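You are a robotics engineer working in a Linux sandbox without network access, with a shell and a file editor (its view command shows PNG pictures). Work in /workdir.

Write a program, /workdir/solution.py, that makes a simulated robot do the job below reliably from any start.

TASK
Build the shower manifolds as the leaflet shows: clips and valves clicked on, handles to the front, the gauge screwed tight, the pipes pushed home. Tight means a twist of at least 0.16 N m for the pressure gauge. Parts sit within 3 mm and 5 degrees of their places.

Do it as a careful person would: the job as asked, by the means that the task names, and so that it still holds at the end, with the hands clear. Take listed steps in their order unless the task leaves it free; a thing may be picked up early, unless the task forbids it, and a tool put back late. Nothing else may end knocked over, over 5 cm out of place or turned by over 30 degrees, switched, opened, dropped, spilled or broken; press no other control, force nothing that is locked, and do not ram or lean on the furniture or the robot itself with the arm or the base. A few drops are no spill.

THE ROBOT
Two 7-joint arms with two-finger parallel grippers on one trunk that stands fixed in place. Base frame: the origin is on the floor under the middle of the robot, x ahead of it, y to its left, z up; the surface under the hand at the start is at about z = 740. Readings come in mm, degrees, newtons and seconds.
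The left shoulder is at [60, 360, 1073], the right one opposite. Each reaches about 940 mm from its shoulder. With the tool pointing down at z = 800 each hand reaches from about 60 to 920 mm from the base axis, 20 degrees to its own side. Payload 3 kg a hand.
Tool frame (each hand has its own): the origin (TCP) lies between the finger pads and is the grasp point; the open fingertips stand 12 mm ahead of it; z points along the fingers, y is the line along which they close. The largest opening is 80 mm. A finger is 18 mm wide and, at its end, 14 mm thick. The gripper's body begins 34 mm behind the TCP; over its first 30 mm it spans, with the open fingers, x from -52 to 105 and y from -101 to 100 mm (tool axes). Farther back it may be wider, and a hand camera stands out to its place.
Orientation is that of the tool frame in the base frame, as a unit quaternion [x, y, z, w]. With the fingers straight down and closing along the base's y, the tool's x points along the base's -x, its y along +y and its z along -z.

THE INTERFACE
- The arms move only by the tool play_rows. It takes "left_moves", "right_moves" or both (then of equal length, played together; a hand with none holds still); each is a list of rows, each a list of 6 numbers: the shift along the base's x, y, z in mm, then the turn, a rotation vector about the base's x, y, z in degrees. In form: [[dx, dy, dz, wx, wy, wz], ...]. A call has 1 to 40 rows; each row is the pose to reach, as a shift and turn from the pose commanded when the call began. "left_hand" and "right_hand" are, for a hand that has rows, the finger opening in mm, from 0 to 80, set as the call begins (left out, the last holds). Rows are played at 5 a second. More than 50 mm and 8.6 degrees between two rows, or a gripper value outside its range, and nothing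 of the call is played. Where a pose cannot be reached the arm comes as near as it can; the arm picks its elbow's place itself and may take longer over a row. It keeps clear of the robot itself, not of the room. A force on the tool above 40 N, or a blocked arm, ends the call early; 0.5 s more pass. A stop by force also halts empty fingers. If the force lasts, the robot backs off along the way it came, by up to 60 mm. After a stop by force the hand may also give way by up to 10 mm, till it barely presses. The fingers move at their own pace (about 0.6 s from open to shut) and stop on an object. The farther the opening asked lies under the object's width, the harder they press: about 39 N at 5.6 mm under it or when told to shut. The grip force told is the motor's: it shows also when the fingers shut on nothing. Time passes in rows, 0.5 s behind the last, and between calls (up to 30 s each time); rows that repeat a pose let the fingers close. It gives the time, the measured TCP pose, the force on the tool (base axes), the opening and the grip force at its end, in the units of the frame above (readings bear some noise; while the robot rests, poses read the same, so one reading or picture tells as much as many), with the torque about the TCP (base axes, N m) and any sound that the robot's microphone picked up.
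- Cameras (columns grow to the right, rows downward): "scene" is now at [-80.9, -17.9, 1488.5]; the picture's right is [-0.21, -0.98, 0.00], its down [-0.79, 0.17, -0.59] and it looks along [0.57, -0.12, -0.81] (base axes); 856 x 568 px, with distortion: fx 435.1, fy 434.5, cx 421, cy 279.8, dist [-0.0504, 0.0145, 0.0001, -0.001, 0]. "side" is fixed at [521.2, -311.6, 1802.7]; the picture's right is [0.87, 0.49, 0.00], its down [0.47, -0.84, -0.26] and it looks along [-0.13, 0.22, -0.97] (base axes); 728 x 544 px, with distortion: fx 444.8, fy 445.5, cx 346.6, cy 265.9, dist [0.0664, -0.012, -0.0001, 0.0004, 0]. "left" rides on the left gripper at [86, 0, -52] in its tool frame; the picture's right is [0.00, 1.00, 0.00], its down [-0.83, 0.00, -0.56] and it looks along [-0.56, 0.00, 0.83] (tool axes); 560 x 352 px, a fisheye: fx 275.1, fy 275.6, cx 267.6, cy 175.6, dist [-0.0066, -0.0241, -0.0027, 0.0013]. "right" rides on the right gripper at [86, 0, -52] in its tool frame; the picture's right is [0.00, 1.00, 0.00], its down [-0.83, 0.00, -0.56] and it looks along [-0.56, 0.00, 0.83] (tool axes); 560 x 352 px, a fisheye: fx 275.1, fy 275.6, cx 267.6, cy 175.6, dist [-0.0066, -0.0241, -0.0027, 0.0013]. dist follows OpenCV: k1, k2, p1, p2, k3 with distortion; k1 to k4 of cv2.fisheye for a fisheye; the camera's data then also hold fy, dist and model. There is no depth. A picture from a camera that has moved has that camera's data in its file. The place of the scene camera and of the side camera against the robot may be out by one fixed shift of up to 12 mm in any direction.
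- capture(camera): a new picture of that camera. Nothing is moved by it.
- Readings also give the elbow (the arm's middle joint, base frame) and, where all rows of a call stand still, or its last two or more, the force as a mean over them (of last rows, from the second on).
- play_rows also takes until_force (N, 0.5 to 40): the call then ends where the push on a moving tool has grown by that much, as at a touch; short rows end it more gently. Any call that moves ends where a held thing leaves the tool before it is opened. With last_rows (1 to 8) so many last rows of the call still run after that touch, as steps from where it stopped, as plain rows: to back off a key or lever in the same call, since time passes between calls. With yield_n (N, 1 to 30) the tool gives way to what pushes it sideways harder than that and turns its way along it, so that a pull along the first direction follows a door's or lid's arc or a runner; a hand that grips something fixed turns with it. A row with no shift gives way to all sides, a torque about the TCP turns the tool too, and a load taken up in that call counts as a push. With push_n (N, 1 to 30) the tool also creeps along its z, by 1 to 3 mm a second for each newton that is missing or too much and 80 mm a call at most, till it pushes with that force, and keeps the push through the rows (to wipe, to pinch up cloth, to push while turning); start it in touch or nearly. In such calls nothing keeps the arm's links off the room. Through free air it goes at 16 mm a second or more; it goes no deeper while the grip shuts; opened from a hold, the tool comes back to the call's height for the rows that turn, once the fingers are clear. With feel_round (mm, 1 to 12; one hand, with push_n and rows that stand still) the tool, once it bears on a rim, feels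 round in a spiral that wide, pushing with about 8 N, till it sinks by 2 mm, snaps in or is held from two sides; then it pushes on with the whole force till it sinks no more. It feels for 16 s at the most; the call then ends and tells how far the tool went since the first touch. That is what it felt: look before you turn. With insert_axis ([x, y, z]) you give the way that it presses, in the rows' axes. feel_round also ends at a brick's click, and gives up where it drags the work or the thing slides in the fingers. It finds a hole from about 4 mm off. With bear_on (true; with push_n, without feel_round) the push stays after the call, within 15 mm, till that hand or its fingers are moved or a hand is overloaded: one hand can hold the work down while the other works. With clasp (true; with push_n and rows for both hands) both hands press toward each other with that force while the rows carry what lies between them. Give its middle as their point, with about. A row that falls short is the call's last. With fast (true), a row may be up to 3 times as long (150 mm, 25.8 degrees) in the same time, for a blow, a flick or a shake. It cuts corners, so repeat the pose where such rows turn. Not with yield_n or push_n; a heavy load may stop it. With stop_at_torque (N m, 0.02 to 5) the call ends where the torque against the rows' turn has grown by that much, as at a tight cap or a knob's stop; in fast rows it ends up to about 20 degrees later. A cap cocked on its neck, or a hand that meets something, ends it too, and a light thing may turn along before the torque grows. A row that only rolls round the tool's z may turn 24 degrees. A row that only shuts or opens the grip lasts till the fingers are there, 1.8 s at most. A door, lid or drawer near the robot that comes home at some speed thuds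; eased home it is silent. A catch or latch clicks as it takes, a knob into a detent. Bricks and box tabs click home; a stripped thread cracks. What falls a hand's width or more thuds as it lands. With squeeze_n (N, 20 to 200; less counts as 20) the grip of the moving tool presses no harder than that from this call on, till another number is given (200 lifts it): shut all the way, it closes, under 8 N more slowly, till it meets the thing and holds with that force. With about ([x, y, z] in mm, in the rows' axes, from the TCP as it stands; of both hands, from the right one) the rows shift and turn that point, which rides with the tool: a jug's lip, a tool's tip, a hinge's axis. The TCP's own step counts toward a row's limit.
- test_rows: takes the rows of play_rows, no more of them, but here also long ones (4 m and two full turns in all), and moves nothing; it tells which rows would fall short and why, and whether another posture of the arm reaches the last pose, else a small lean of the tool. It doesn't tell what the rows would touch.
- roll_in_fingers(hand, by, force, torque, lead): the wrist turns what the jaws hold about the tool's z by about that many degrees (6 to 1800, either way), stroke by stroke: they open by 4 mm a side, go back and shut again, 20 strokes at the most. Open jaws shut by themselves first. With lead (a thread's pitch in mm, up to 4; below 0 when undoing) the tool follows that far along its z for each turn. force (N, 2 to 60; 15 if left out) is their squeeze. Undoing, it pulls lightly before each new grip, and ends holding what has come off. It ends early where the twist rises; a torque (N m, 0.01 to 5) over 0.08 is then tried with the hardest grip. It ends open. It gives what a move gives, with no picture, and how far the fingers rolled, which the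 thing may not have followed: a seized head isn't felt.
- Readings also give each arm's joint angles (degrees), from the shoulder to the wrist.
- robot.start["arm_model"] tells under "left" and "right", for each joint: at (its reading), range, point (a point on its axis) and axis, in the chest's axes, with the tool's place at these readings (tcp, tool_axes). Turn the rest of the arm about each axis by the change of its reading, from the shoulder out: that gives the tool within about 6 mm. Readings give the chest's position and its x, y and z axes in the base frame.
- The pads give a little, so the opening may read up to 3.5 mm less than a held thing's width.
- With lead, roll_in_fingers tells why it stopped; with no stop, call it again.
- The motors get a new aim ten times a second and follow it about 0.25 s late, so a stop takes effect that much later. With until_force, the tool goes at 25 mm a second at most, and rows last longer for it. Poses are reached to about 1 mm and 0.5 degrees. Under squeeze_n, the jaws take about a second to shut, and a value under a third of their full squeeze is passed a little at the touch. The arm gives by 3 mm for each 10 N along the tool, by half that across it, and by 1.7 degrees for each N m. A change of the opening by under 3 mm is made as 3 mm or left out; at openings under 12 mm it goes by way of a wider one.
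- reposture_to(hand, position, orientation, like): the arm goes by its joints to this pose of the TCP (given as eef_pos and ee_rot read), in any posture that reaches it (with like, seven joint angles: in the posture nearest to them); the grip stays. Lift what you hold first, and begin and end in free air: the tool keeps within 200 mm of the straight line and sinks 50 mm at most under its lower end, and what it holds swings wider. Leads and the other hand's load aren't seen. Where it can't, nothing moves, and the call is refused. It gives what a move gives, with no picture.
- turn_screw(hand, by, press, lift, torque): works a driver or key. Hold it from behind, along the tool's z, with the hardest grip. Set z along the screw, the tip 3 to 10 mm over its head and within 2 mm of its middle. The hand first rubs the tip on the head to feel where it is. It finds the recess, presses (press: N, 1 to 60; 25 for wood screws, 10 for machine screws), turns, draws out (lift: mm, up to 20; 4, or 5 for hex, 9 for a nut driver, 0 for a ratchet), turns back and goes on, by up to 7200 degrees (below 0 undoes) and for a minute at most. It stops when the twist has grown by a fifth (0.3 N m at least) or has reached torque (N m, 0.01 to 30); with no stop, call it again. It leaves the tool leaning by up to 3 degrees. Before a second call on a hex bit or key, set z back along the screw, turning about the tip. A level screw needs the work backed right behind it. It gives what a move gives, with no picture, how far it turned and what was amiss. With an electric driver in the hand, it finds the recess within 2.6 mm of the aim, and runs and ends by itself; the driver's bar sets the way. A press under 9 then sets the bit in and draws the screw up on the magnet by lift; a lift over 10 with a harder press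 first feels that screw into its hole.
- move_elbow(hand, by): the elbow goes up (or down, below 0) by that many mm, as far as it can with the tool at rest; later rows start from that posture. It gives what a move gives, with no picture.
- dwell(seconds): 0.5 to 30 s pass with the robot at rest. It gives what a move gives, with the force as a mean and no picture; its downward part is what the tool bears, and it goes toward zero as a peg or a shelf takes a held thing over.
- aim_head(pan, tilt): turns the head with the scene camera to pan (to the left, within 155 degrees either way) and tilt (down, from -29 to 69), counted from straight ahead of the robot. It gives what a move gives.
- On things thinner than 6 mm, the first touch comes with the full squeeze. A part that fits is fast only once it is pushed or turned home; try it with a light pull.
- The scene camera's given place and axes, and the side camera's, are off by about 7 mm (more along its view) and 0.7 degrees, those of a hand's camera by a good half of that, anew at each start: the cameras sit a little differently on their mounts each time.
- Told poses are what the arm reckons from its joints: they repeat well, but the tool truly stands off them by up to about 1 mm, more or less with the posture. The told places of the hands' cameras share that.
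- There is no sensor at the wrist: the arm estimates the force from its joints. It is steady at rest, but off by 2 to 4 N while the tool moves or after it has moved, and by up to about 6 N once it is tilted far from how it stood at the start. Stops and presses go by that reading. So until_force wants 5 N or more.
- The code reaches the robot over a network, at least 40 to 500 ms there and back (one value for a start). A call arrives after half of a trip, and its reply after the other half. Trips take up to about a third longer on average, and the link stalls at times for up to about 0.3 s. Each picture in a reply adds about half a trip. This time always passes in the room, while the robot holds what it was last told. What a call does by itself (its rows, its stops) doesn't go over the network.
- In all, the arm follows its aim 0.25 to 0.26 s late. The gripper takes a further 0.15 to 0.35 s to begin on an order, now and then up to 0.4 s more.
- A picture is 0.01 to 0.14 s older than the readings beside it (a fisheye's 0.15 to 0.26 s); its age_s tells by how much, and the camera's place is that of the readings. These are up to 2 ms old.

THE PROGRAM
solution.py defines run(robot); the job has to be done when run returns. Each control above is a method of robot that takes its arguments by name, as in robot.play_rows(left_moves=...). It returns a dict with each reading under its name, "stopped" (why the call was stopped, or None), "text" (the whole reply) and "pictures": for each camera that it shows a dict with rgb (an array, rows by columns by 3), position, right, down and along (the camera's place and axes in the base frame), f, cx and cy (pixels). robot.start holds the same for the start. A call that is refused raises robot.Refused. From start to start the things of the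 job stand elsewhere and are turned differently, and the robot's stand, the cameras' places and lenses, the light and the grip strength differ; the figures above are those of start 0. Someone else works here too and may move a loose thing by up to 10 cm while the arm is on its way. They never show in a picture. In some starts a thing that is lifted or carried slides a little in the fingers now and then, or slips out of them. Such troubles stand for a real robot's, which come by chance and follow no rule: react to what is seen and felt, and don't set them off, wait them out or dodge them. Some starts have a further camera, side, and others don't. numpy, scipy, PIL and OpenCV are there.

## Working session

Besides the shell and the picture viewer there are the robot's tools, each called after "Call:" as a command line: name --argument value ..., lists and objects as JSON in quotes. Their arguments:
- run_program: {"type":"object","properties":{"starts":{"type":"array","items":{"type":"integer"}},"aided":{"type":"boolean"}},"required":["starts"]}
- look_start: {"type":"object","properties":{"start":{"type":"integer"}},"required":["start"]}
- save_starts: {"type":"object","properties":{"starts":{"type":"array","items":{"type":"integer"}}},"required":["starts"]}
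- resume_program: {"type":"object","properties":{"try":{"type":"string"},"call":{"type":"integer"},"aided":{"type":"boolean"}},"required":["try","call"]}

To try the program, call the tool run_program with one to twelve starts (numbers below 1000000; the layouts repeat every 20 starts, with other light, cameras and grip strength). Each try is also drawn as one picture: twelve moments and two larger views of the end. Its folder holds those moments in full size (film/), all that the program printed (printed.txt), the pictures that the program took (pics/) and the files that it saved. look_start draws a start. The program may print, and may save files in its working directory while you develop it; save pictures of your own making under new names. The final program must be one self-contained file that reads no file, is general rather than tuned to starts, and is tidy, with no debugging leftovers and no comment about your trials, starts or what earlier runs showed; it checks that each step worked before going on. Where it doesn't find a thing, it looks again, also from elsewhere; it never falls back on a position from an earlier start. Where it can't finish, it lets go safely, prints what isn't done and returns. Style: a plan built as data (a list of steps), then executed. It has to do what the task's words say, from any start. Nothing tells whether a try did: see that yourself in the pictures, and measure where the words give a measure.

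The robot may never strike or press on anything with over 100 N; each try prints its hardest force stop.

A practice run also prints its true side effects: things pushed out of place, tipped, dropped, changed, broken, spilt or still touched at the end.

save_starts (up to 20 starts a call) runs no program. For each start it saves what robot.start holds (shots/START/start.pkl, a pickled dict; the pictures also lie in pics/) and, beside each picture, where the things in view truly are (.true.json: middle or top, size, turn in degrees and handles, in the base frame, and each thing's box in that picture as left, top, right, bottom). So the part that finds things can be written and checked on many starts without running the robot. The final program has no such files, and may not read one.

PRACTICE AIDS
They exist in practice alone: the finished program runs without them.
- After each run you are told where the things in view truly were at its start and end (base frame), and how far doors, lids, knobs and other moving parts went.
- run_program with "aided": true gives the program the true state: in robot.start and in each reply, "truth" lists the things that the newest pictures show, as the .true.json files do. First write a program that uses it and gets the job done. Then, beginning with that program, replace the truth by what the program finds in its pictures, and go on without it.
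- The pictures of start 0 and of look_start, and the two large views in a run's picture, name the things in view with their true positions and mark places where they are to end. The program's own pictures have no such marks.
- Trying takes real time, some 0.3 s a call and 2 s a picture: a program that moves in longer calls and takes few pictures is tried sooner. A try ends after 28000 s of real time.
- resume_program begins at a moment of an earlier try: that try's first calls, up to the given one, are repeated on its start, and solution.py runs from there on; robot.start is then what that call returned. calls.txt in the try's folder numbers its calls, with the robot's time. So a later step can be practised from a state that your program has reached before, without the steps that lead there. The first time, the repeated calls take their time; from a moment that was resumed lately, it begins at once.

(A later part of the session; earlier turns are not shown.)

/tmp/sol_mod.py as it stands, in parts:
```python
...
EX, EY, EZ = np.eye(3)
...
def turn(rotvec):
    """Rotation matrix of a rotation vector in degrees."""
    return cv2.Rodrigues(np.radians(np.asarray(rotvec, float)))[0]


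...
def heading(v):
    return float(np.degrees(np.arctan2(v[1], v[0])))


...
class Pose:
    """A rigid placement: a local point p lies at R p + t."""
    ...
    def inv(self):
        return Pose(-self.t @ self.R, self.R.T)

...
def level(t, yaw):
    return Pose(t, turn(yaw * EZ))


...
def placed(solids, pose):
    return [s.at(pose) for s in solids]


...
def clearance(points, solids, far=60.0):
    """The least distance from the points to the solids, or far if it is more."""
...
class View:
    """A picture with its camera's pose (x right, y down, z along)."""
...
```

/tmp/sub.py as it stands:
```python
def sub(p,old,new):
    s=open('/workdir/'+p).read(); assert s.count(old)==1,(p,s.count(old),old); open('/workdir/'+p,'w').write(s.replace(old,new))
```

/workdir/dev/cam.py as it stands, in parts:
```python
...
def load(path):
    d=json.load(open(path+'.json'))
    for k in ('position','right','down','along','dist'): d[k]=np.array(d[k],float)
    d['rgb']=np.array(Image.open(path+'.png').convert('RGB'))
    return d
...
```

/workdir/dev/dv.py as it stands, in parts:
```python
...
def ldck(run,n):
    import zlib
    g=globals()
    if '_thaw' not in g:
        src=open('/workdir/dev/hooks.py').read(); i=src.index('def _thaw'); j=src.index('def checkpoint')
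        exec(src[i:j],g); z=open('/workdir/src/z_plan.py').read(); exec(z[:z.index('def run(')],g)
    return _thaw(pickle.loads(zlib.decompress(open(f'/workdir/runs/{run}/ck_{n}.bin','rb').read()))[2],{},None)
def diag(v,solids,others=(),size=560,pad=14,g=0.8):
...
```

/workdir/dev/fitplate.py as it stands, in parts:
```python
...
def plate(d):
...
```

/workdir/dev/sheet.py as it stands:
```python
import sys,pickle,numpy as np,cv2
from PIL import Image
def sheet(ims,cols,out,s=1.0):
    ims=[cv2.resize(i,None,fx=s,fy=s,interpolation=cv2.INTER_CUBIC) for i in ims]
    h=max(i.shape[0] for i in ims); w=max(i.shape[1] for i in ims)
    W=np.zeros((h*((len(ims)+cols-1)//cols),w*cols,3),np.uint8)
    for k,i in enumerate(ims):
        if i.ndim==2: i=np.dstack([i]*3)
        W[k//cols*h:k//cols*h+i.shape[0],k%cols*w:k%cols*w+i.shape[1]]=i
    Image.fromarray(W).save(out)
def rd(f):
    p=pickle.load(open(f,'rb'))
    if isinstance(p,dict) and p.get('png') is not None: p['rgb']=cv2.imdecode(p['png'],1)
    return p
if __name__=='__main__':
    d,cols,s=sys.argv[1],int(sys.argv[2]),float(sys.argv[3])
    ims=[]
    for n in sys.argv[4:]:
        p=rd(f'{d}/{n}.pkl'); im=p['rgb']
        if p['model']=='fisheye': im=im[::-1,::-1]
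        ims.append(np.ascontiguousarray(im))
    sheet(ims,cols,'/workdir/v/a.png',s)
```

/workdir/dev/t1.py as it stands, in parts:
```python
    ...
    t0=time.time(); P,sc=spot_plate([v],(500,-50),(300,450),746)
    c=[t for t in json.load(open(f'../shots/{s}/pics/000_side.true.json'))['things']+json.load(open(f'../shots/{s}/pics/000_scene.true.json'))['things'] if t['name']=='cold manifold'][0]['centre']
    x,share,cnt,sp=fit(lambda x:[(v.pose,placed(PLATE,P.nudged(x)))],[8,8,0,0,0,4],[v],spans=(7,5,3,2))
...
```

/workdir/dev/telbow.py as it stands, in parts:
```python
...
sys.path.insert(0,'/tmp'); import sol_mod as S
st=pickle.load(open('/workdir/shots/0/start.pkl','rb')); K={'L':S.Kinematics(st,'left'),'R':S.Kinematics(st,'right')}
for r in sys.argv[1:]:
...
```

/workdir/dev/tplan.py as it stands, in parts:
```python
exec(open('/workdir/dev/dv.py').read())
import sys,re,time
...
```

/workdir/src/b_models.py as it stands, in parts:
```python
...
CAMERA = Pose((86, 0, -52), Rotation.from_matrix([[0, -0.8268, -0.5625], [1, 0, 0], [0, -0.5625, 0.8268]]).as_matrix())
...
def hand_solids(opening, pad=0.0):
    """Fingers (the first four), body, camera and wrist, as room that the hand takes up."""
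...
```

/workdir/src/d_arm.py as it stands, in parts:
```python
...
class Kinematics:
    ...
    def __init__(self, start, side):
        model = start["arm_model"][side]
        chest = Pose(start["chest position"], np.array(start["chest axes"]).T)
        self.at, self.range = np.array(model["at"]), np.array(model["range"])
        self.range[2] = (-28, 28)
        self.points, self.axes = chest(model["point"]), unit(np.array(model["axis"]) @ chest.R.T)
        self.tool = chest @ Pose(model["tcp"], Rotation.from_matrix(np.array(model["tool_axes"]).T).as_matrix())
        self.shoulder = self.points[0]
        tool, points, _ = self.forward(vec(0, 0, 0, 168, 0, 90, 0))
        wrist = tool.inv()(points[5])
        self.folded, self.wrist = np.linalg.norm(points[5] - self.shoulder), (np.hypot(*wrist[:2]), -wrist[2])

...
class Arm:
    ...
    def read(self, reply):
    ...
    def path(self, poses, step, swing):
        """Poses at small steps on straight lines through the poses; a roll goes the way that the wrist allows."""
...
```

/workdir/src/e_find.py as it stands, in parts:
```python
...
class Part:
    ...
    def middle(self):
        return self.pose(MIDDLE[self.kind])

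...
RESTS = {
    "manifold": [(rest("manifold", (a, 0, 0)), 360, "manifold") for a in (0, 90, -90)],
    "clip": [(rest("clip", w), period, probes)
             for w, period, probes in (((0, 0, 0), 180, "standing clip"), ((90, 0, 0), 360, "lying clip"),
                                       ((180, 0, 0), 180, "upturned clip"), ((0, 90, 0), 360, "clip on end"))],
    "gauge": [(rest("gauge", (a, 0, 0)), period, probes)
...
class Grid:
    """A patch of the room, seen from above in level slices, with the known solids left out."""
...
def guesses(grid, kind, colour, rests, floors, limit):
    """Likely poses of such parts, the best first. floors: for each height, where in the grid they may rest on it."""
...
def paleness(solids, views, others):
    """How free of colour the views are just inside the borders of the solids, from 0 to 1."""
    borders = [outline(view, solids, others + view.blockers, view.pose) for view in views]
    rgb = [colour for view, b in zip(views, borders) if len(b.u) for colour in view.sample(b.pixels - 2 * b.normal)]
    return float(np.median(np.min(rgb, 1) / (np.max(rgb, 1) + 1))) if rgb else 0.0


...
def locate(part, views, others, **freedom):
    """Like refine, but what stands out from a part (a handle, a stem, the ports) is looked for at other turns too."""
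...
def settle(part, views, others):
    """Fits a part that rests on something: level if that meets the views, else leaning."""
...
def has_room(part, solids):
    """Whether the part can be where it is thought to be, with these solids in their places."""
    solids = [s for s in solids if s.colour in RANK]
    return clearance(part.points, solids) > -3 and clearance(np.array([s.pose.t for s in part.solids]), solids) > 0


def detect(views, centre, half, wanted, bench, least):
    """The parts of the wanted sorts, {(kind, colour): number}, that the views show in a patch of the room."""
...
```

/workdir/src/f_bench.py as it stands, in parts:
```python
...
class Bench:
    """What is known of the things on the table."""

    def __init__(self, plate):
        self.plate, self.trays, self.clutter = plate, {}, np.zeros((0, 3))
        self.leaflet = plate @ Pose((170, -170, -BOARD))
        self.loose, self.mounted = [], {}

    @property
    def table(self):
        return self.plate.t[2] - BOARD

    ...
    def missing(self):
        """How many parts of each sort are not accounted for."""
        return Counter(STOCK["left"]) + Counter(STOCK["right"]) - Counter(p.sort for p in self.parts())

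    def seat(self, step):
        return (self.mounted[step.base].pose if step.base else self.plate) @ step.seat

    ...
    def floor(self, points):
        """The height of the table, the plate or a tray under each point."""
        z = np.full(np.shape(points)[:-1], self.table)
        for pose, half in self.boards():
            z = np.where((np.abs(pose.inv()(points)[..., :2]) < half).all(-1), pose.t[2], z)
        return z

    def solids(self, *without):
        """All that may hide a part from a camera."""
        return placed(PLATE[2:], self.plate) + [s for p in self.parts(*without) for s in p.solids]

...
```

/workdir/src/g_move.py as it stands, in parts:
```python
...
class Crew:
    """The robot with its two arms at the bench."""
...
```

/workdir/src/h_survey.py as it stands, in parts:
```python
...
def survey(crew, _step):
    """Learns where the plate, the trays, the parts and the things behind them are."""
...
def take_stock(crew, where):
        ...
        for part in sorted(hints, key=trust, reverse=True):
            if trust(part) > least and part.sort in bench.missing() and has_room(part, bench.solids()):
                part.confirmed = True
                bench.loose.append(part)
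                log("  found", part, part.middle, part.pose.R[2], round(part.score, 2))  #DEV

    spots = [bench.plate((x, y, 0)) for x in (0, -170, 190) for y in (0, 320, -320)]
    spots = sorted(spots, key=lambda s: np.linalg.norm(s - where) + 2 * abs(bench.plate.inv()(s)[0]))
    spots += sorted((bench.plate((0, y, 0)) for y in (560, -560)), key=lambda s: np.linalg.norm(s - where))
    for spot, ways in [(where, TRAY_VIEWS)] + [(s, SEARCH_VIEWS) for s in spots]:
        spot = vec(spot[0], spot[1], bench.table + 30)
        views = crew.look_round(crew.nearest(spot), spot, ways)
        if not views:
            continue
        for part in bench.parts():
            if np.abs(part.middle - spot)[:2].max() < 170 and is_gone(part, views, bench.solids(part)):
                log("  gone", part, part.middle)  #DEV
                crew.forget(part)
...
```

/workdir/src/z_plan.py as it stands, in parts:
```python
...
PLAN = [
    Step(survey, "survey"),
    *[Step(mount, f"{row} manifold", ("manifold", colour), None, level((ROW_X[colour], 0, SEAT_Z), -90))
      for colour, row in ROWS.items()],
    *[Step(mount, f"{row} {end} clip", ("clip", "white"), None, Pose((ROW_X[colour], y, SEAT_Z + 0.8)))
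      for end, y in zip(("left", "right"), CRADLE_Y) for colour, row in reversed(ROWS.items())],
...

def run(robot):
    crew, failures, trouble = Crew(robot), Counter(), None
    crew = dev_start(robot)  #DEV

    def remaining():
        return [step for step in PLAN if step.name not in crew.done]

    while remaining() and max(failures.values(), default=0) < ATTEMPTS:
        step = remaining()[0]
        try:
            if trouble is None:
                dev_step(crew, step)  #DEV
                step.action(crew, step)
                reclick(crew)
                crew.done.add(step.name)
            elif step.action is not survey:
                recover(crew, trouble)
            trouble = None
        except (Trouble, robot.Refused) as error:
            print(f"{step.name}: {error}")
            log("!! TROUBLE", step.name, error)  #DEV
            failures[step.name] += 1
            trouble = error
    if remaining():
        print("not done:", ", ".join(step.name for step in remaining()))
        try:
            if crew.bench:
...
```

View /tmp/a.png

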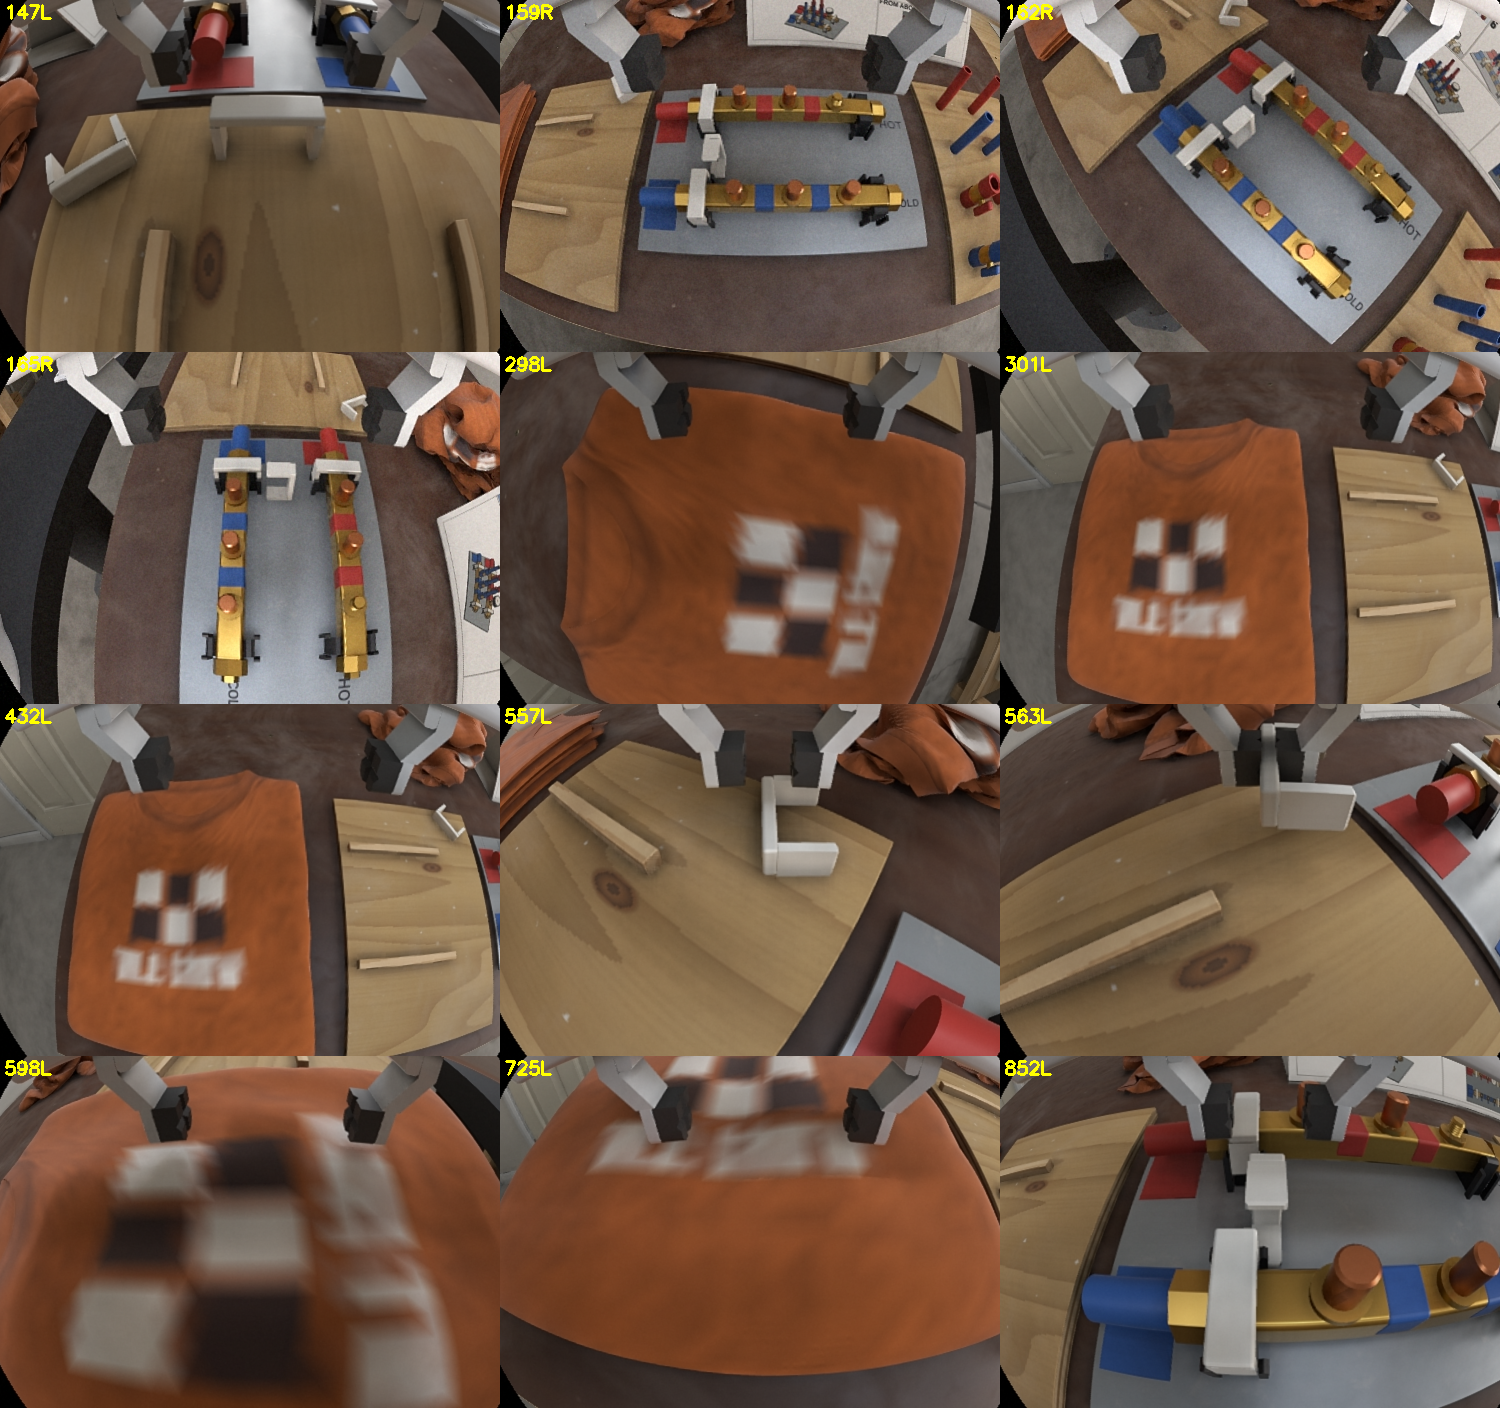

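```bash
cd /workdir && sed -n 185,352p src/e_find.py
```

```text
        """For each place of the origin, how well the probes tell of a part at this pose."""
        if probes in EDGE_PROBES:
            a, b = (self.match(round(heading(pose.R @ across) / 18) % 10 * 18, pose(points))
                    for points, across in EDGE_PROBES[probes])
            return np.sqrt(a * b)
        shown, (on, off) = "white" if probes == "dial" else colour, PROBES[probes]
        return self.match(shown, pose(on)) - 0.6 * self.match(shown, pose(off))


def guesses(grid, kind, colour, rests, floors, limit):
    """Likely poses of such parts, the best first. floors: for each height, where in the grid they may rest on it."""
    found = []
    for resting, period, probes in rests:
        best = np.zeros(grid.xy.shape[:2], np.float32)
        choice, poses = np.zeros(best.shape, int), []
        for z, where in floors:
            for yaw in np.arange(0, period or 1, 3 if kind == "manifold" else 9):
                poses.append(level((0, 0, z), yaw) @ resting)
                score = where * grid.probe(probes, colour, poses[-1])
                choice[score > best] = len(poses) - 1
                best = np.maximum(best, score)
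        peaks = np.argwhere((best > 0.33) & (best == ndimage.maximum_filter(best, 9)))
        last = []
        for i, j in sorted(peaks.tolist(), key=lambda p: -best[p[0], p[1]]):
            if len(last) < limit and all(np.hypot(i - a, j - b) > 5 for a, b in last):
                last.append((i, j))
                found.append((best[i, j], poses[choice[i, j]].shifted(vec(*grid.xy[i, j], 0))))
    return sorted(found, key=lambda f: -f[0])


def paleness(solids, views, others):
    """How free of colour the views are just inside the borders of the solids, from 0 to 1."""
    borders = [outline(view, solids, others + view.blockers, view.pose) for view in views]
    rgb = [colour for view, b in zip(views, borders) if len(b.u) for colour in view.sample(b.pixels - 2 * b.normal)]
    return float(np.median(np.min(rgb, 1) / (np.max(rgb, 1) + 1))) if rgb else 0.0


def refine(part, views, others, shift=4.0, lift=2.0, lean=1.0, spin=6.0, reach=7):
    """The part's pose that best meets the views, and the share of its borders that show there; reach is in pixels."""
    centre = Pose(part.middle)
    local = centre.inv() @ part.pose

    def moved(x):
        return spun(part.kind, centre.nudged(x) @ local, x[6])

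    def model(x):
        solids = placed(part.shape, moved(x))
        return [(v.pose, solids) for v in views]

    near, found = [s for s in others if s.distance(centre.t) < 220], []
    sigma = (shift, shift, lift, lean, lean, spin, 5.0 * (part.kind in ("valve", "manifold") and abs(part.pose.R[2, 2]) < 0.99))
    for spans in ((reach, reach / 2 + 1, 3, 2), (3, 3, 2, 2))[:1 + (part.kind == "clip")]:
        x, share, count = fit(model, sigma, views, near, spans)
        if part.kind == "clip":
            share *= min(1.0, paleness(placed(part.shape, moved(x)), views, near) / 0.68)
        found.append((moved(x), share * min(1.0, count / 40)))
    return max(found, key=lambda pair: pair[1])


def is_gone(part, views, others):
    """Whether the views have a clear sight of the part's place and do not show it there."""
    if sum(len(outline(v, part.solids, others + v.blockers, v.pose).u) for v in views) < 50:
        return False
    return refine(part, views, others)[1] < 0.4


def find_handle(valve, views, others):
    """The valve's pose, turned about its axis to where the borders of its handle show best."""
    near = [s for s in others if s.distance(valve.middle) < 120]

    def shown(yaw):
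        total, solids = 0.0 if yaw else 3.0, placed(valve.shape, valve.pose @ level((0, 0, 0), yaw))
        for view in views:
            borders = outline(view, solids[-1:], solids[:-1] + near + view.blockers, view.pose)
            if len(borders.u):
                offset, weight = find_borders(view, borders.pixels, borders.normal, borders.inner, 3)
                total += np.sum(weight * np.exp(-(offset / 2.5) ** 2) - 0.3)
        return total

    return valve.pose @ level((0, 0, 0), max(range(0, 360, 10), key=shown))


def locate(part, views, others, **freedom):
    """Like refine, but what stands out from a part (a handle, a stem, the ports) is looked for at other turns too."""
    pose, share = refine(part, views, others, **freedom)
    rivals = []
    if part.kind == "valve":
        rivals = [find_handle(Part(part.kind, part.colour, pose), views, others)]
    elif part.kind == "gauge" and part.lying and share < 0.65:
        case = Pose(pose((0, 0, 36)))
        rivals = [case @ level((0, 0, 0), yaw) @ case.inv() @ pose for yaw in range(30, 360, 30)]
    elif part.kind == "manifold" and 0.3 < share < 0.65:
        rivals = [spun(part.kind, pose, roll) for roll in (-30, 30)]
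    fits = [refine(Part(part.kind, part.colour, p), views, others, **freedom) for p in rivals if p.gap(pose)[1] > 1]
    best = max(fits, key=lambda pair: pair[1], default=(pose, share))
    return best if best[1] > share - 0.1 * (part.kind == "valve") else (pose, share)


def tell_ends(valve, views, others):
    """The valve's pose, turned end for end if the views show its waist nearer to the other end."""
    centre = Pose(valve.middle)
    local = centre.inv() @ valve.pose

    def model(x):
        solids = placed(valve_solids(valve.colour, 32 + x[6]), centre.nudged(x) @ local)
        return [(v.pose, solids) for v in views]

    x = fit(model, (1.5, 1.5, 1, 1, 1, 1.5, 1.5), views, others, (4, 3, 2, 2))[0]
    log("  waist", round(x[6], 2))  #DEV
    return centre.nudged(x) @ local @ (END_FOR_END if x[6] > 0 else Pose())


def settle(part, views, others):
    """Fits a part that rests on something: level if that meets the views, else leaning."""
    part.pose, share = locate(part, views, others, lift=0.6, lean=0.5)
    if share < 0.85:
        leaning, better = refine(part, views, others, lift=3.0, lean=6.0)
        if better > share + 0.06:
            part.pose, share = leaning, better - 0.03
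    return share


def has_room(part, solids):
    """Whether the part can be where it is thought to be, with these solids in their places."""
    solids = [s for s in solids if s.colour in RANK]
    return clearance(part.points, solids) > -3 and clearance(np.array([s.pose.t for s in part.solids]), solids) > 0


def detect(views, centre, half, wanted, bench, least):
    """The parts of the wanted sorts, {(kind, colour): number}, that the views show in a patch of the room."""
    others = bench.solids()
    grid = Grid(views, centre, half, known=others)
    heights = bench.floor(np.dstack([grid.xy, grid.xy[..., 0]])).round(1)
    floors = [(z, ndimage.maximum_filter(heights == z, 15)) for z in np.unique(heights)]
    rails = [(bench.table + TRAY_HEIGHT + RAIL, 1.0)]
    candidates = [(match, Part(kind, colour, pose)) for (kind, colour), n in wanted.items() for match, pose
                  in guesses(grid, kind, colour, RESTS[kind], floors + rails * (kind == "manifold"), n + 2)[:2 * n + 4]]
    found = []
    for needed in (0.75, (0.75 + least) / 2, least):
        def fits_in(part):
            return (sum(p.sort == part.sort for p in found) < wanted[part.sort]
                    and has_room(part, others + [s for p in found for s in p.solids]))

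        for match, part in sorted(candidates, key=lambda c: -c[0]):
            if part not in found and fits_in(part):
                part.score = settle(part, views, others + [s for p in found for s in p.solids])
                part.match = match  #DEV
                if part.score > 0.85 and match > 0.55 and fits_in(part):
                    found.append(part)
        for _, part in sorted(candidates, key=lambda c: -c[1].score - 0.3 * c[0]):
            if part not in found and part.score > needed and fits_in(part):
                found.append(part)
        candidates = [c for c in candidates if c[1].score > 0.25]
    return found


def detect_propped(views, centre, half, sort, bench):
    """Like detect, but for one part of a sort that lies on top of something."""
    (kind, colour), others, found = sort, bench.solids(), []
    grid = Grid(views, centre, half, known=[s for s in others if s.colour in (colour, "pale")])
    floors = [(bench.table + z, 1.0) for z in range(0, 61, 12)]
    parts = [Part(kind, colour, pose) for _, pose in guesses(grid, kind, colour, PROPPED[kind], floors, 12)]
    for part in [part for part in parts if clearance(part.points, others) > -7][:12]:
        for reach in (12, 7):
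            part.pose, part.score = locate(part, views, others, lift=5, lean=6, reach=reach)
        log("  propped", part, round(part.score, 2), part.middle, part.pose.R[2], round(clearance(part.points, others), 1))  #DEV
        if part.score > 0.62 and has_room(part, others) and (part.points[:, 2] - bench.floor(part.points)).min() > -4:
            found.append(part)
```

```bash
cd /workdir && cat > dev/replay.py <<'P'
# rebuild the crew of a final-build run from its saved pictures (survey only), offline
exec(open('/workdir/dev/dv.py').read())
import json
z=open('/workdir/src/z_plan.py').read(); exec(z[:z.index('def run(')])
def pic(run,name):
    d=f'/workdir/runs/{run}/pics/{name}'; p=json.load(open(d+'.json')); p['rgb']=cv2.imread(d+'.png')[...,::-1].copy(); return p
def names(run):
    return [f.split('/')[-1][:-4] for f in sorted(glob.glob(f'/workdir/runs/{run}/pics/*.png'),key=lambda f:int(f.split('/')[-1].split('_')[0])) if '/000_' not in f]
def view(crew,run,name,opening=80):
    if isinstance(name,int): name=next(n for n in names(run) if int(n.split('_')[0])==name)
    arm=crew.arms[name.split('_')[1]]; p=pic(run,name); p['position']=np.array(p['position'])+arm.shift
    v=View(p,arm.mount); v.tool=v.told@CAMERA.inv(); v.blockers=placed(hand_solids(opening,1.5)[:5],v.tool); v.name=name; return v
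class _R: pass
def surveyed(run):
    r=_R(); r.start=pickle.load(open('/workdir/shots/0/start.pkl','rb')); r.start['pictures']={'scene':pic(run,'000_scene')}; r.start.setdefault('text','')
    crew=Crew(r); q=names(run)
    crew.look_round=lambda arm,spot,ways:[view(crew,run,q.pop(0)) for _ in ways]
    global log; keep=log; log=lambda *a:None
    survey(crew,None); log=keep
    return crew
def mount_upto(crew,n):
    b=crew.bench
    for s in PLAN[1:1+n]:
        p=next(p for p in b.loose if p.sort==s.sort); b.loose.remove(p); p.pose,p.step=b.seat(s),s; b.mounted[s.name]=p
P
cat > /tmp/t.py <<'P'
exec(open('dev/replay.py').read())
run='046_start614'; crew=surveyed(run); b=crew.bench
print([(str(p),p.middle.round()) for p in b.loose if p.kind=='clip'])
last=max((p for p in b.loose if p.kind=='clip'),key=lambda p:p.middle[0]); b.loose.remove(last)
mount_upto(crew,4); b.loose=[p for p in b.loose if p.kind!='clip']+[last]
print(b.missing())
for ns in ((159,162,165),(169,172,176)):
    vs=[view(crew,run,n) for n in ns]
    others=b.solids(); grid=Grid(vs,(480,-100),(210,210),known=others)
    heights = b.floor(np.dstack([grid.xy, grid.xy[..., 0]])).round(1)
    floors = [(z, ndimage.maximum_filter(heights == z, 15)) for z in np.unique(heights)]
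    for m,pose in guesses(grid,'clip','white',RESTS['clip'],floors,6)[:16]:
        p=Part('clip','white',pose); r0=has_room(p,others); mid=p.middle; s=settle(p,vs,others)
        print(round(float(m),2),mid.round(),pose.R[2].round(),round(heading(pose.R[:,2])),r0,'->',round(s,2),p.middle.round(),has_room(p,others),round(clearance(p.points,others),1))
    print()
P
python3 /tmp/t.py
```

```text
[('clip', array([618.,  76., 760.])), ('clip', array([521.,  65., 770.])), ('clip', array([361.,  69., 770.])), ('clip', array([441.,  67., 770.]))]
Counter({('clip', 'white'): 1})
0.82 [490. -82. 772.] [-1.  0.  0.] 180 True -> 0.48 [490. -80. 772.] True 5.8
0.55 [340.  38. 748.] [0. 1. 0.] -90 True -> 0.37 [338.  38. 748.] True 57.4
0.53 [618.  30. 748.] [0. 1. 0.] -90 True -> 0.36 [619.  30. 746.] True 5.1
0.48 [330.  52. 748.] [0. 1. 0.] 180 True -> 0.36 [329.  53. 748.] True 60.0
0.43 [604.   0. 766.] [-1.  0.  0.] 27 True -> 0.38 [604.   4. 766.] True 1.3
0.43 [608.  16. 752.] [ 0.  0. -1.] -90 True -> 0.4 [606.  17. 752.] True 3.9
0.43 [608.  30. 752.] [ 0.  0. -1.] -90 True -> 0.26 [610.  25. 752.] True 13.0
0.42 [604. -20. 752.] [ 0.  0. -1.] 0 True -> 0.28 [604. -17. 752.] True 9.9
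0.41 [616. -18. 758.] [ 0.  0. -1.] 0 True -> 0.23 [616. -16. 758.] True 21.2
0.4 [604.  12. 772.] [-1.  0.  0.] 90 True -> 0.32 [604.  14. 772.] True 8.2
0.4 [606.  12. 758.] [0. 0. 1.] 0 True -> 0.37 [606.  13. 758.] True 0.6
0.37 [614.  26. 770.] [0. 0. 1.] 0 True -> 0.34 [615.  35. 772.] True 0.9
0.37 [468. -84. 772.] [-1.  0.  0.] -108 False -> 0.41 [468. -85. 772.] False -2.8
0.35 [400.  -8. 752.] [ 0.  0. -1.] 0 True -> 0.31 [399. -11. 752.] True 9.7
0.34 [344.  28. 752.] [ 0.  0. -1.] -90 True -> 0.3 [344.  30. 752.] True 49.3
0.34 [682.  -8. 766.] [-1.  0.  0.] -126 True -> 0.18 [680. -12. 766.] True 60.0

0.88 [496. -80. 772.] [-1.  0.  0.] 0 True -> 0.74 [496. -80. 772.] True 5.6
0.52 [618.  30. 748.] [0. 1. 0.] -90 True -> 0.33 [617.  33. 745.] True 6.7
0.49 [344.  22. 760.] [0. 1. 0.] -90 True -> 0.32 [342.  21. 760.] True 49.9
0.45 [634.  46. 748.] [0. 1. 0.] 0 True -> 0.44 [632.  53. 748.] True -2.2
0.45 [538.  80. 778.] [-1.  0.  0.] 180 True -> 0.22 [537.  81. 778.] True 36.0
0.45 [342.  34. 748.] [0. 1. 0.] -90 True -> 0.28 [343.  33. 748.] True 51.1
0.45 [384. -20. 752.] [ 0.  0. -1.] 0 True -> 0.28 [385. -12. 752.] True 24.9
0.43 [400. -22. 748.] [0. 1. 0.] 180 True -> 0.23 [400. -21. 748.] True 1.5
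0.43 [ 286. -170.  766.] [-1.  0.  0.] -99 True -> 0.28 [ 279. -168.  766.] True 60.0
0.42 [604.  20. 752.] [ 0.  0. -1.] -90 True -> 0.3 [606.  23. 752.] True 9.0
0.42 [ 280. -172.  752.] [ 0.  0. -1.] 0 True -> 0.26 [ 277. -171.  752.] True 60.0
0.42 [ 298. -162.  766.] [-1.  0.  0.] -9 True -> 0.17 [ 298. -161.  766.] True 60.0
0.41 [342.  -8. 766.] [-1.  0.  0.] -171 True -> 0.14 [342.  -8. 766.] True 55.8
0.41 [346.  30. 752.] [ 0.  0. -1.] -90 True -> 0.25 [344.  36. 752.] True 52.0
0.41 [330.  44. 748.] [0. 1. 0.] 180 True -> 0.33 [329.  47. 748.] True 60.0
0.4 [332.  30. 758.] [0. 0. 1.] 0 True -> 0.34 [330.  32. 758.] True 60.0
```

```bash
cd /workdir && cat > /tmp/sv.py <<'P'
import sys,pickle as pk
exec(open('dev/replay.py').read())
from multiprocessing import Pool
def one(run):
    crew=surveyed(run); return run,[(str(p),p.middle,p.pose.R,p.score) for p in crew.bench.loose]
runs=[f'045_start{n}' for n in range(600,610)]+[f'046_start{n}' for n in range(610,620)]
with Pool(4) as P: pk.dump(dict(P.map(one,runs)),open(sys.argv[1],'wb'))
P
nproc; export OMP_NUM_THREADS=1 OPENBLAS_NUM_THREADS=1; time python3 /tmp/sv.py /tmp/sv0.pkl
python3 - <<'P'
exec(open('/tmp/sub.py').read())
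sub('src/e_find.py','''        rivals = [case @ level((0, 0, 0), yaw) @ case.inv() @ pose for yaw in range(30, 360, 30)]
''','''        rivals = [case @ level((0, 0, 0), yaw) @ case.inv() @ pose for yaw in range(30, 360, 30)]
    elif part.kind == "clip" and abs(pose.R[2, 0]) > 0.7 and share < 0.8:
        rivals = [pose @ Pose((0, 0, 30), turn(180 * EX))]
''')
sub('src/e_find.py','(a handle, a stem, the ports)','(a handle, a stem, legs, ports)')
sub('src/h_survey.py','''    spots += sorted((bench.plate((0, y, 0)) for y in (560, -560)), key=lambda s: np.linalg.norm(s - where))
''','''    spots.append(bench.plate((0, -560, 0)))
''')
P
python3 /tmp/t.py | grep -E "^0\.[6-9]"; time python3 /tmp/sv.py /tmp/sv1.pkl; python3 - <<'P'
import pickle,numpy as np
a,b=(pickle.load(open(f'/tmp/sv{i}.pkl','rb')) for i in (0,1))
for r in a:
    d=[(x[0],x[1].round(),y[1].round()) for x,y in zip(a[r],b[r]) if np.abs(x[1]-y[1]).max()>0.3]
    print(r,len(a[r]),len(b[r]),round(min(x[3] for x in b[r]),2),d)
P
```

```text
2
0.82 [490. -82. 772.] [-1.  0.  0.] 180 True -> 0.67 [496. -80. 772.] True 5.7
0.88 [496. -80. 772.] [-1.  0.  0.] 0 True -> 0.74 [496. -80. 772.] True 5.6
045_start600 17 17 0.73 []
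045_start601 17 17 0.81 []
045_start602 17 17 0.79 []
045_start603 17 17 0.73 []
045_start604 17 17 0.72 []
045_start605 17 17 0.8 []
045_start606 17 17 0.78 []
045_start607 17 17 0.72 []
045_start608 17 17 0.75 []
045_start609 17 17 0.76 []
046_start610 17 17 0.78 []
046_start611 17 17 0.8 []
046_start612 17 17 0.76 []
046_start613 17 17 0.64 []
046_start614 17 17 0.78 []
046_start615 17 17 0.77 []
046_start616 17 17 0.81 []
046_start617 17 17 0.75 []
046_start618 17 17 0.76 []
046_start619 17 17 0.7 []
real	2m8.301s
user	4m5.314s
sys	0m0.644s

real	2m10.065s
user	4m9.934s
sys	0m0.506s
```

```bash
cd /workdir && cat > /tmp/t2.py <<'P'
exec(open('dev/replay.py').read())
run='046_start614'; crew=surveyed(run); b=crew.bench
last=max((p for p in b.loose if p.kind=='clip'),key=lambda p:p.middle[0]); b.loose.remove(last)
mount_upto(crew,4); b.loose=[p for p in b.loose if p.kind!='clip']+[last]
N=[int(n.split('_')[0]) for n in names(run)]; i=N.index(159)
for k in range(12):
    ns=N[i+3*k:i+3*k+3]; vs=[view(crew,run,n) for n in ns]
    v=vs[0]; d=v.pose.R[:,2]; c=v.pose.t+d*(770-v.pose.t[2])/d[2]
    print(ns,c.round(),[(p.middle.round(),round(p.score,2),round(float(p.match),2)) for p in detect(vs,c[:2],(210,210),b.missing(),b,0.6)])
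P
python3 /tmp/t2.py; ls runs/046_start612/pics | grep png | sort -n | tr '\n' ' ' | sed 's/_left.png/L/g; s/_right.png/R/g'
```

```text
[159, 162, 165] [ 473. -130.  770.] [(array([496., -80., 772.]), 0.66, 0.8)]
[169, 172, 176] [ 500. -157.  770.] [(array([496., -80., 772.]), 0.73, 0.94)]
[181, 185, 188] [497. 161. 770.] []
[194, 197, 200] [ 502. -477.  770.] []
[204, 207, 210] [ 331. -157.  770.] []
[214, 217, 220] [ 691. -157.  770.] []
[226, 229, 232] [327. 161. 770.] []
[238, 241, 244] [ 332. -478.  770.] []
[250, 253, 256] [686. 160. 770.] []
[262, 265, 268] [ 691. -477.  770.] []
[274, 277, 280] [496. 400. 770.] [(array([416., 421., 758.]), 0.64, 0.65)]
[286, 289, 292] [ 501. -717.  770.] []
000L 000R 000_scene.png 000_side.png 006R 009R 013R 016R 020R 024R 027R 031R 037L 041L 044L 048L 051L 055L 059L 062L 066L 070L 073L 077L 084L 089L 093L 100L 105L 108L 115L 121L 125L 132L 134L 137L 145L 148L 152L 155L 158L 162L 165L 168L 174R 177R 180R 186L 189L 193L 196L 203L 208L 211L 215L 218L 221L 225L 228L 231L 237R 240R 243R 249L 252L 255L 260R 264R 267R 270R 273R 277R 282L 285L 288L 294R 297R 300R 304R 307R 310R 313R 316R 320R 325L 328L 331L 337R 340R 343R 349L 355L 362L 368L 377L 382R 388R 397R 400R 406R 412R 415R 418R 424R 427R 433R 439R 442R 448R 453R 456R 463R 468R 471R 477R 482R 485R 488R 491R 495R 501R 506R 509R 512R 515R 521R 529R 532R 538R 543R 546R 552R 558R 561R 567R 572R 575R 578R 581R 
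```

```bash
cd /workdir && python3 - <<'P'
import glob,cv2,numpy as np,sys
sys.path.insert(0,'dev')
from sheet import sheet
ims=[]
for n in '145L 148L 155L 186L 208L 211L 218L 349L 355L'.split():
    im=cv2.imread(f"runs/046_start612/pics/{n[:-1]}_{'left' if n[-1]=='L' else 'right'}.png")[::-1,::-1,::-1]
    im=np.ascontiguousarray(im[:300,70:490]); cv2.putText(im,n,(4,18),0,0.6,(255,255,0),2); ims.append(im)
sheet(ims,3,'/tmp/a.png')
P
```

```text
(no output)
```

View /tmp/a.png

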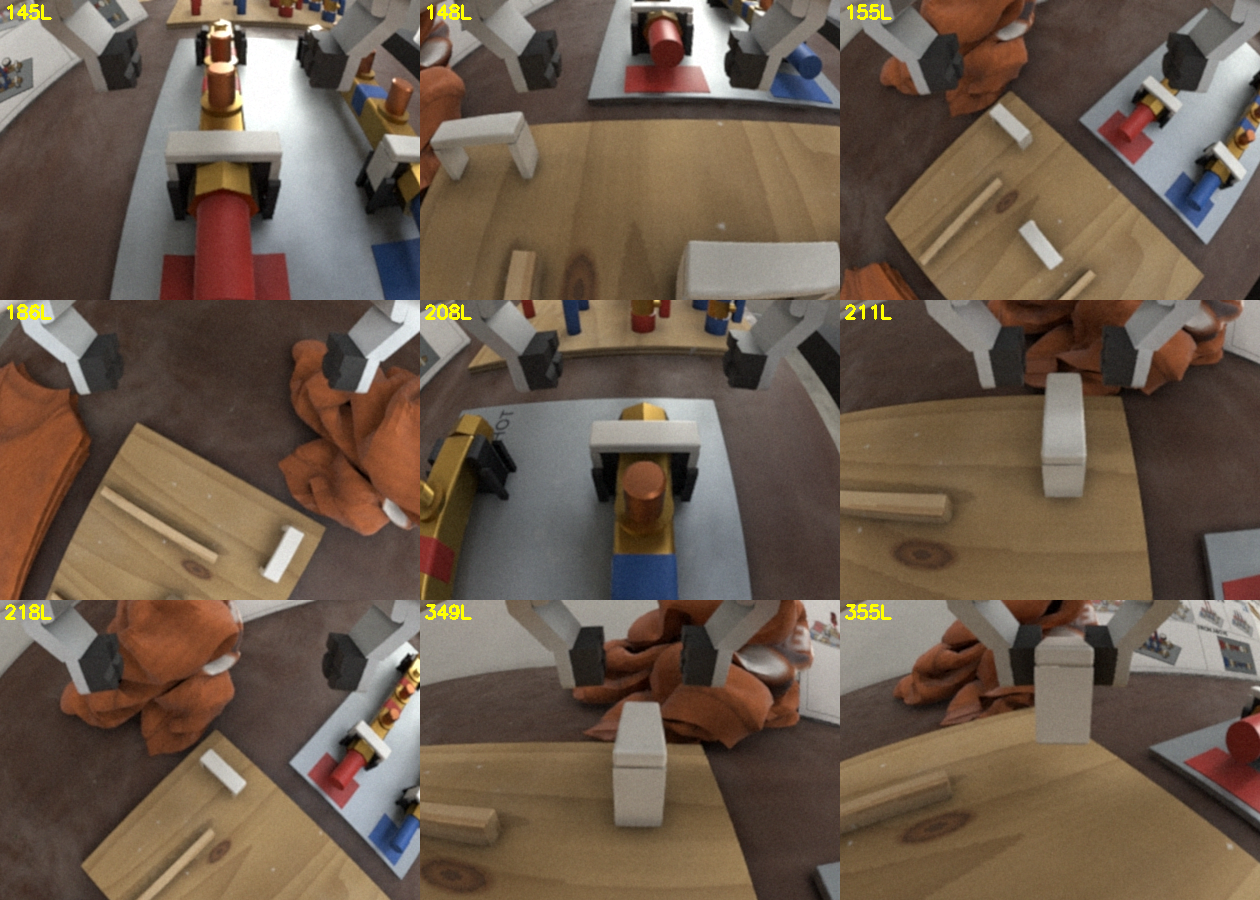

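```bash
cd /workdir && cat > /tmp/t2.py <<'P'
exec(open('dev/replay.py').read())
run='046_start612'; crew=surveyed(run); b=crew.bench
print([(p.middle.round(),round(p.score,2),p.pose.R[2].round(2)) for p in b.loose if p.kind=='clip'])
last=max((p for p in b.loose if p.kind=='clip'),key=lambda p:p.middle[0]); b.loose.remove(last)
mount_upto(crew,5); b.loose=[p for p in b.loose if p.kind!='clip']
ims=[]
for ns,op in (((211,),28.4),((349,),28.4),((152,155,158),80),((215,218,221),80)):
    vs=[view(crew,run,n,op) for n in ns]
    pose,share=locate(last,vs,b.solids(),shift=3,lift=0.4,lean=0.4,spin=3,reach=8)
    print(ns,round(share,2),(pose.t-last.pose.t).round(1),round(paleness(placed(last.shape,pose),vs,[]),2))
    ims+=[diag(v,placed(last.shape,pose),size=300) for v in vs[:2]]
    if len(ns)>1: print([(p.middle.round(),round(p.score,2),round(float(p.match),2),p.pose.R[2].round(2)) for p in detect(vs,last.middle[:2],(210,210),b.missing(),b,0.6)])
sheet(ims,6,'/tmp/a.png')
P
python3 /tmp/t2.py
```

```text
[(array([572., 177., 770.]), 0.78, array([ 0.01, -0.1 ,  0.99])), (array([412., 178., 770.]), 0.76, array([ 0., -0.,  1.])), (array([652., 179., 770.]), 0.79, array([ 0., -0.,  1.])), (array([492., 176., 770.]), 0.76, array([ 0.  , -0.14,  0.99]))]
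(211,) 0.52 [-0.4  0.   0.1] 0.88
(349,) 0.89 [-5.8 -0.6  1.4] 0.88
(152, 155, 158) 0.77 [ 0.7 -0.9  0.1] 0.93
[(array([652., 178., 770.]), 0.77, 0.93, array([0., 0., 1.]))]
(215, 218, 221) 0.78 [ 0.5 -0.4  0.1] 0.93
[(array([652., 178., 770.]), 0.77, 0.99, array([ 0., -0.,  1.]))]
```

View /tmp/a.png

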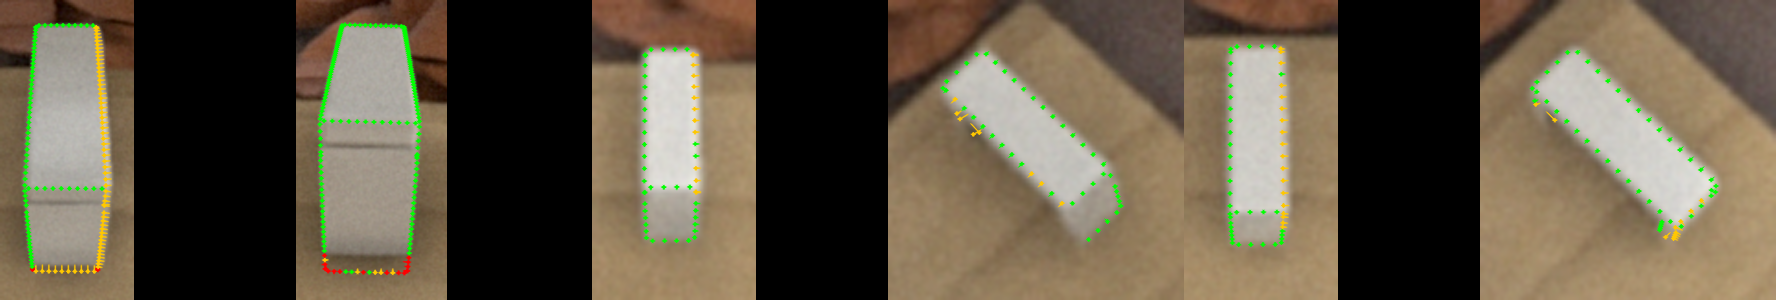

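```bash
cd /workdir && python3 - <<'P'
exec(open('/tmp/sub.py').read())
sub('src/f_bench.py','''    """What is known of the things on the table."""
''','''    """What is known of the things on the table. Until the leaflet is seen, it is taken to stand right behind the work."""
''')
sub('src/z_plan.py','''    crew, failures, trouble = Crew(robot), Counter(), None
''','''    crew, failures, trouble = Crew(robot), Counter(), None
    mishaps = (Trouble, ValueError, robot.Refused)
''')
s=open('src/z_plan.py').read().replace('except (Trouble, robot.Refused) as error','except mishaps as error'); open('src/z_plan.py','w').write(s)
P
dev/final.sh; sed -n 1,60p solution.py; tail -42 solution.py; python3 - <<'P'
import re
s=open('/workdir/solution.py').read()
print('blank runs',[(s[:m.start()].count('\n'),len(m.group())) for m in re.finditer(r'\n{4,}',s)])
print([ (s[:m.start()].count('\n')) for m in re.finditer(r'[^\n]\n{1,2}(def |class |# -----)',s)])
print(re.findall(r'\bopen\(|import .*',s))
P
```

```text
2286 solution.py
once: ['__call__', '__matmul__', '__str__', 'run']
attrs never read: set()
long: []
"""Builds the shower manifolds: finds the parts with the hands' cameras and mounts them in the leaflet's order."""

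from collections import Counter, namedtuple

import cv2
import numpy as np
from scipy import ndimage
from scipy.spatial import cKDTree
from scipy.spatial.transform import Rotation

# ---------------------------------------------------------------- poses

EX, EY, EZ = np.eye(3)
DOWN = np.diag([-1.0, 1.0, -1.0])


def vec(*values):
    return np.array(values, float)


def unit(v):
    return v / (np.linalg.norm(v, axis=-1, keepdims=True) + 1e-12)


def turn(rotvec):
    """Rotation matrix of a rotation vector in degrees."""
    return cv2.Rodrigues(np.radians(np.asarray(rotvec, float)))[0]


def rotvec(R):
    return Rotation.from_matrix(R).as_rotvec(degrees=True)


def angle(u, v):
    return float(np.degrees(np.arccos(np.clip(unit(u) @ unit(v), -1, 1))))


def heading(v):
    return float(np.degrees(np.arctan2(v[1], v[0])))


def wrap(a, period=360.0):
    return (a + period / 2) % period - period / 2


class Pose:
    """A rigid placement: a local point p lies at R p + t."""

    def __init__(self, t=(0, 0, 0), R=None):
        self.t = np.array(t, float)
        self.R = np.eye(3) if R is None else np.array(R, float)

    def __matmul__(self, other):
        return Pose(self(other.t), self.R @ other.R)

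    def __call__(self, points):
        return np.asarray(points, float) @ self.R.T + self.t

    def inv(self):
        return Pose(-self.t @ self.R, self.R.T)
      for colour, row in ROWS.items()],
    *[Step(mount, f"{row} {end} clip", ("clip", "white"), None, Pose((ROW_X[colour], y, SEAT_Z + 0.8)))
      for end, y in zip(("left", "right"), CRADLE_Y) for colour, row in reversed(ROWS.items())],
    Step(mount, "gauge", ("gauge", "black"), "hot manifold", Pose((PITCH, 0, PORT_Z + 1.1))),
    *[Step(mount, f"{colour} valve {n}", ("valve", colour), f"{ROWS[colour]} manifold", level(((n - 2) * PITCH, 0, PORT_Z), 90))
      for colour, n in PORTS],
    Step(inspect, "check before the pipes"),
    *[Step(mount, f"{colour} pipe {n}", ("pipe", colour), f"{colour} valve {n}", Pose((0, 0, 42.5))) for colour, n in PORTS],
    Step(inspect, "final check"),
    Step(clear_hands, "clearing the hands"),
]
ATTEMPTS = 8


def run(robot):
    crew, failures, trouble = Crew(robot), Counter(), None
    mishaps = (Trouble, ValueError, robot.Refused)

    def remaining():
        return [step for step in PLAN if step.name not in crew.done]

    while remaining() and max(failures.values(), default=0) < ATTEMPTS:
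        step = remaining()[0]
        try:
            if trouble is None:
                step.action(crew, step)
                reclick(crew)
                crew.done.add(step.name)
            elif step.action is not survey:
                recover(crew, trouble)
            trouble = None
        except mishaps as error:
            print(f"{step.name}: {error}")
            failures[step.name] += 1
            trouble = error
    if remaining():
        print("not done:", ", ".join(step.name for step in remaining()))
        try:
            if crew.bench:
                clear_hands(crew, None)
        except mishaps as error:
            print(f"the hands are not clear: {error}")
blank runs []
[8, 284, 317, 502, 725, 1727, 2229]
['import Counter, namedtuple', 'import cv2', 'import numpy as np', 'import ndimage', 'import cKDTree', 'import Rotation']
```

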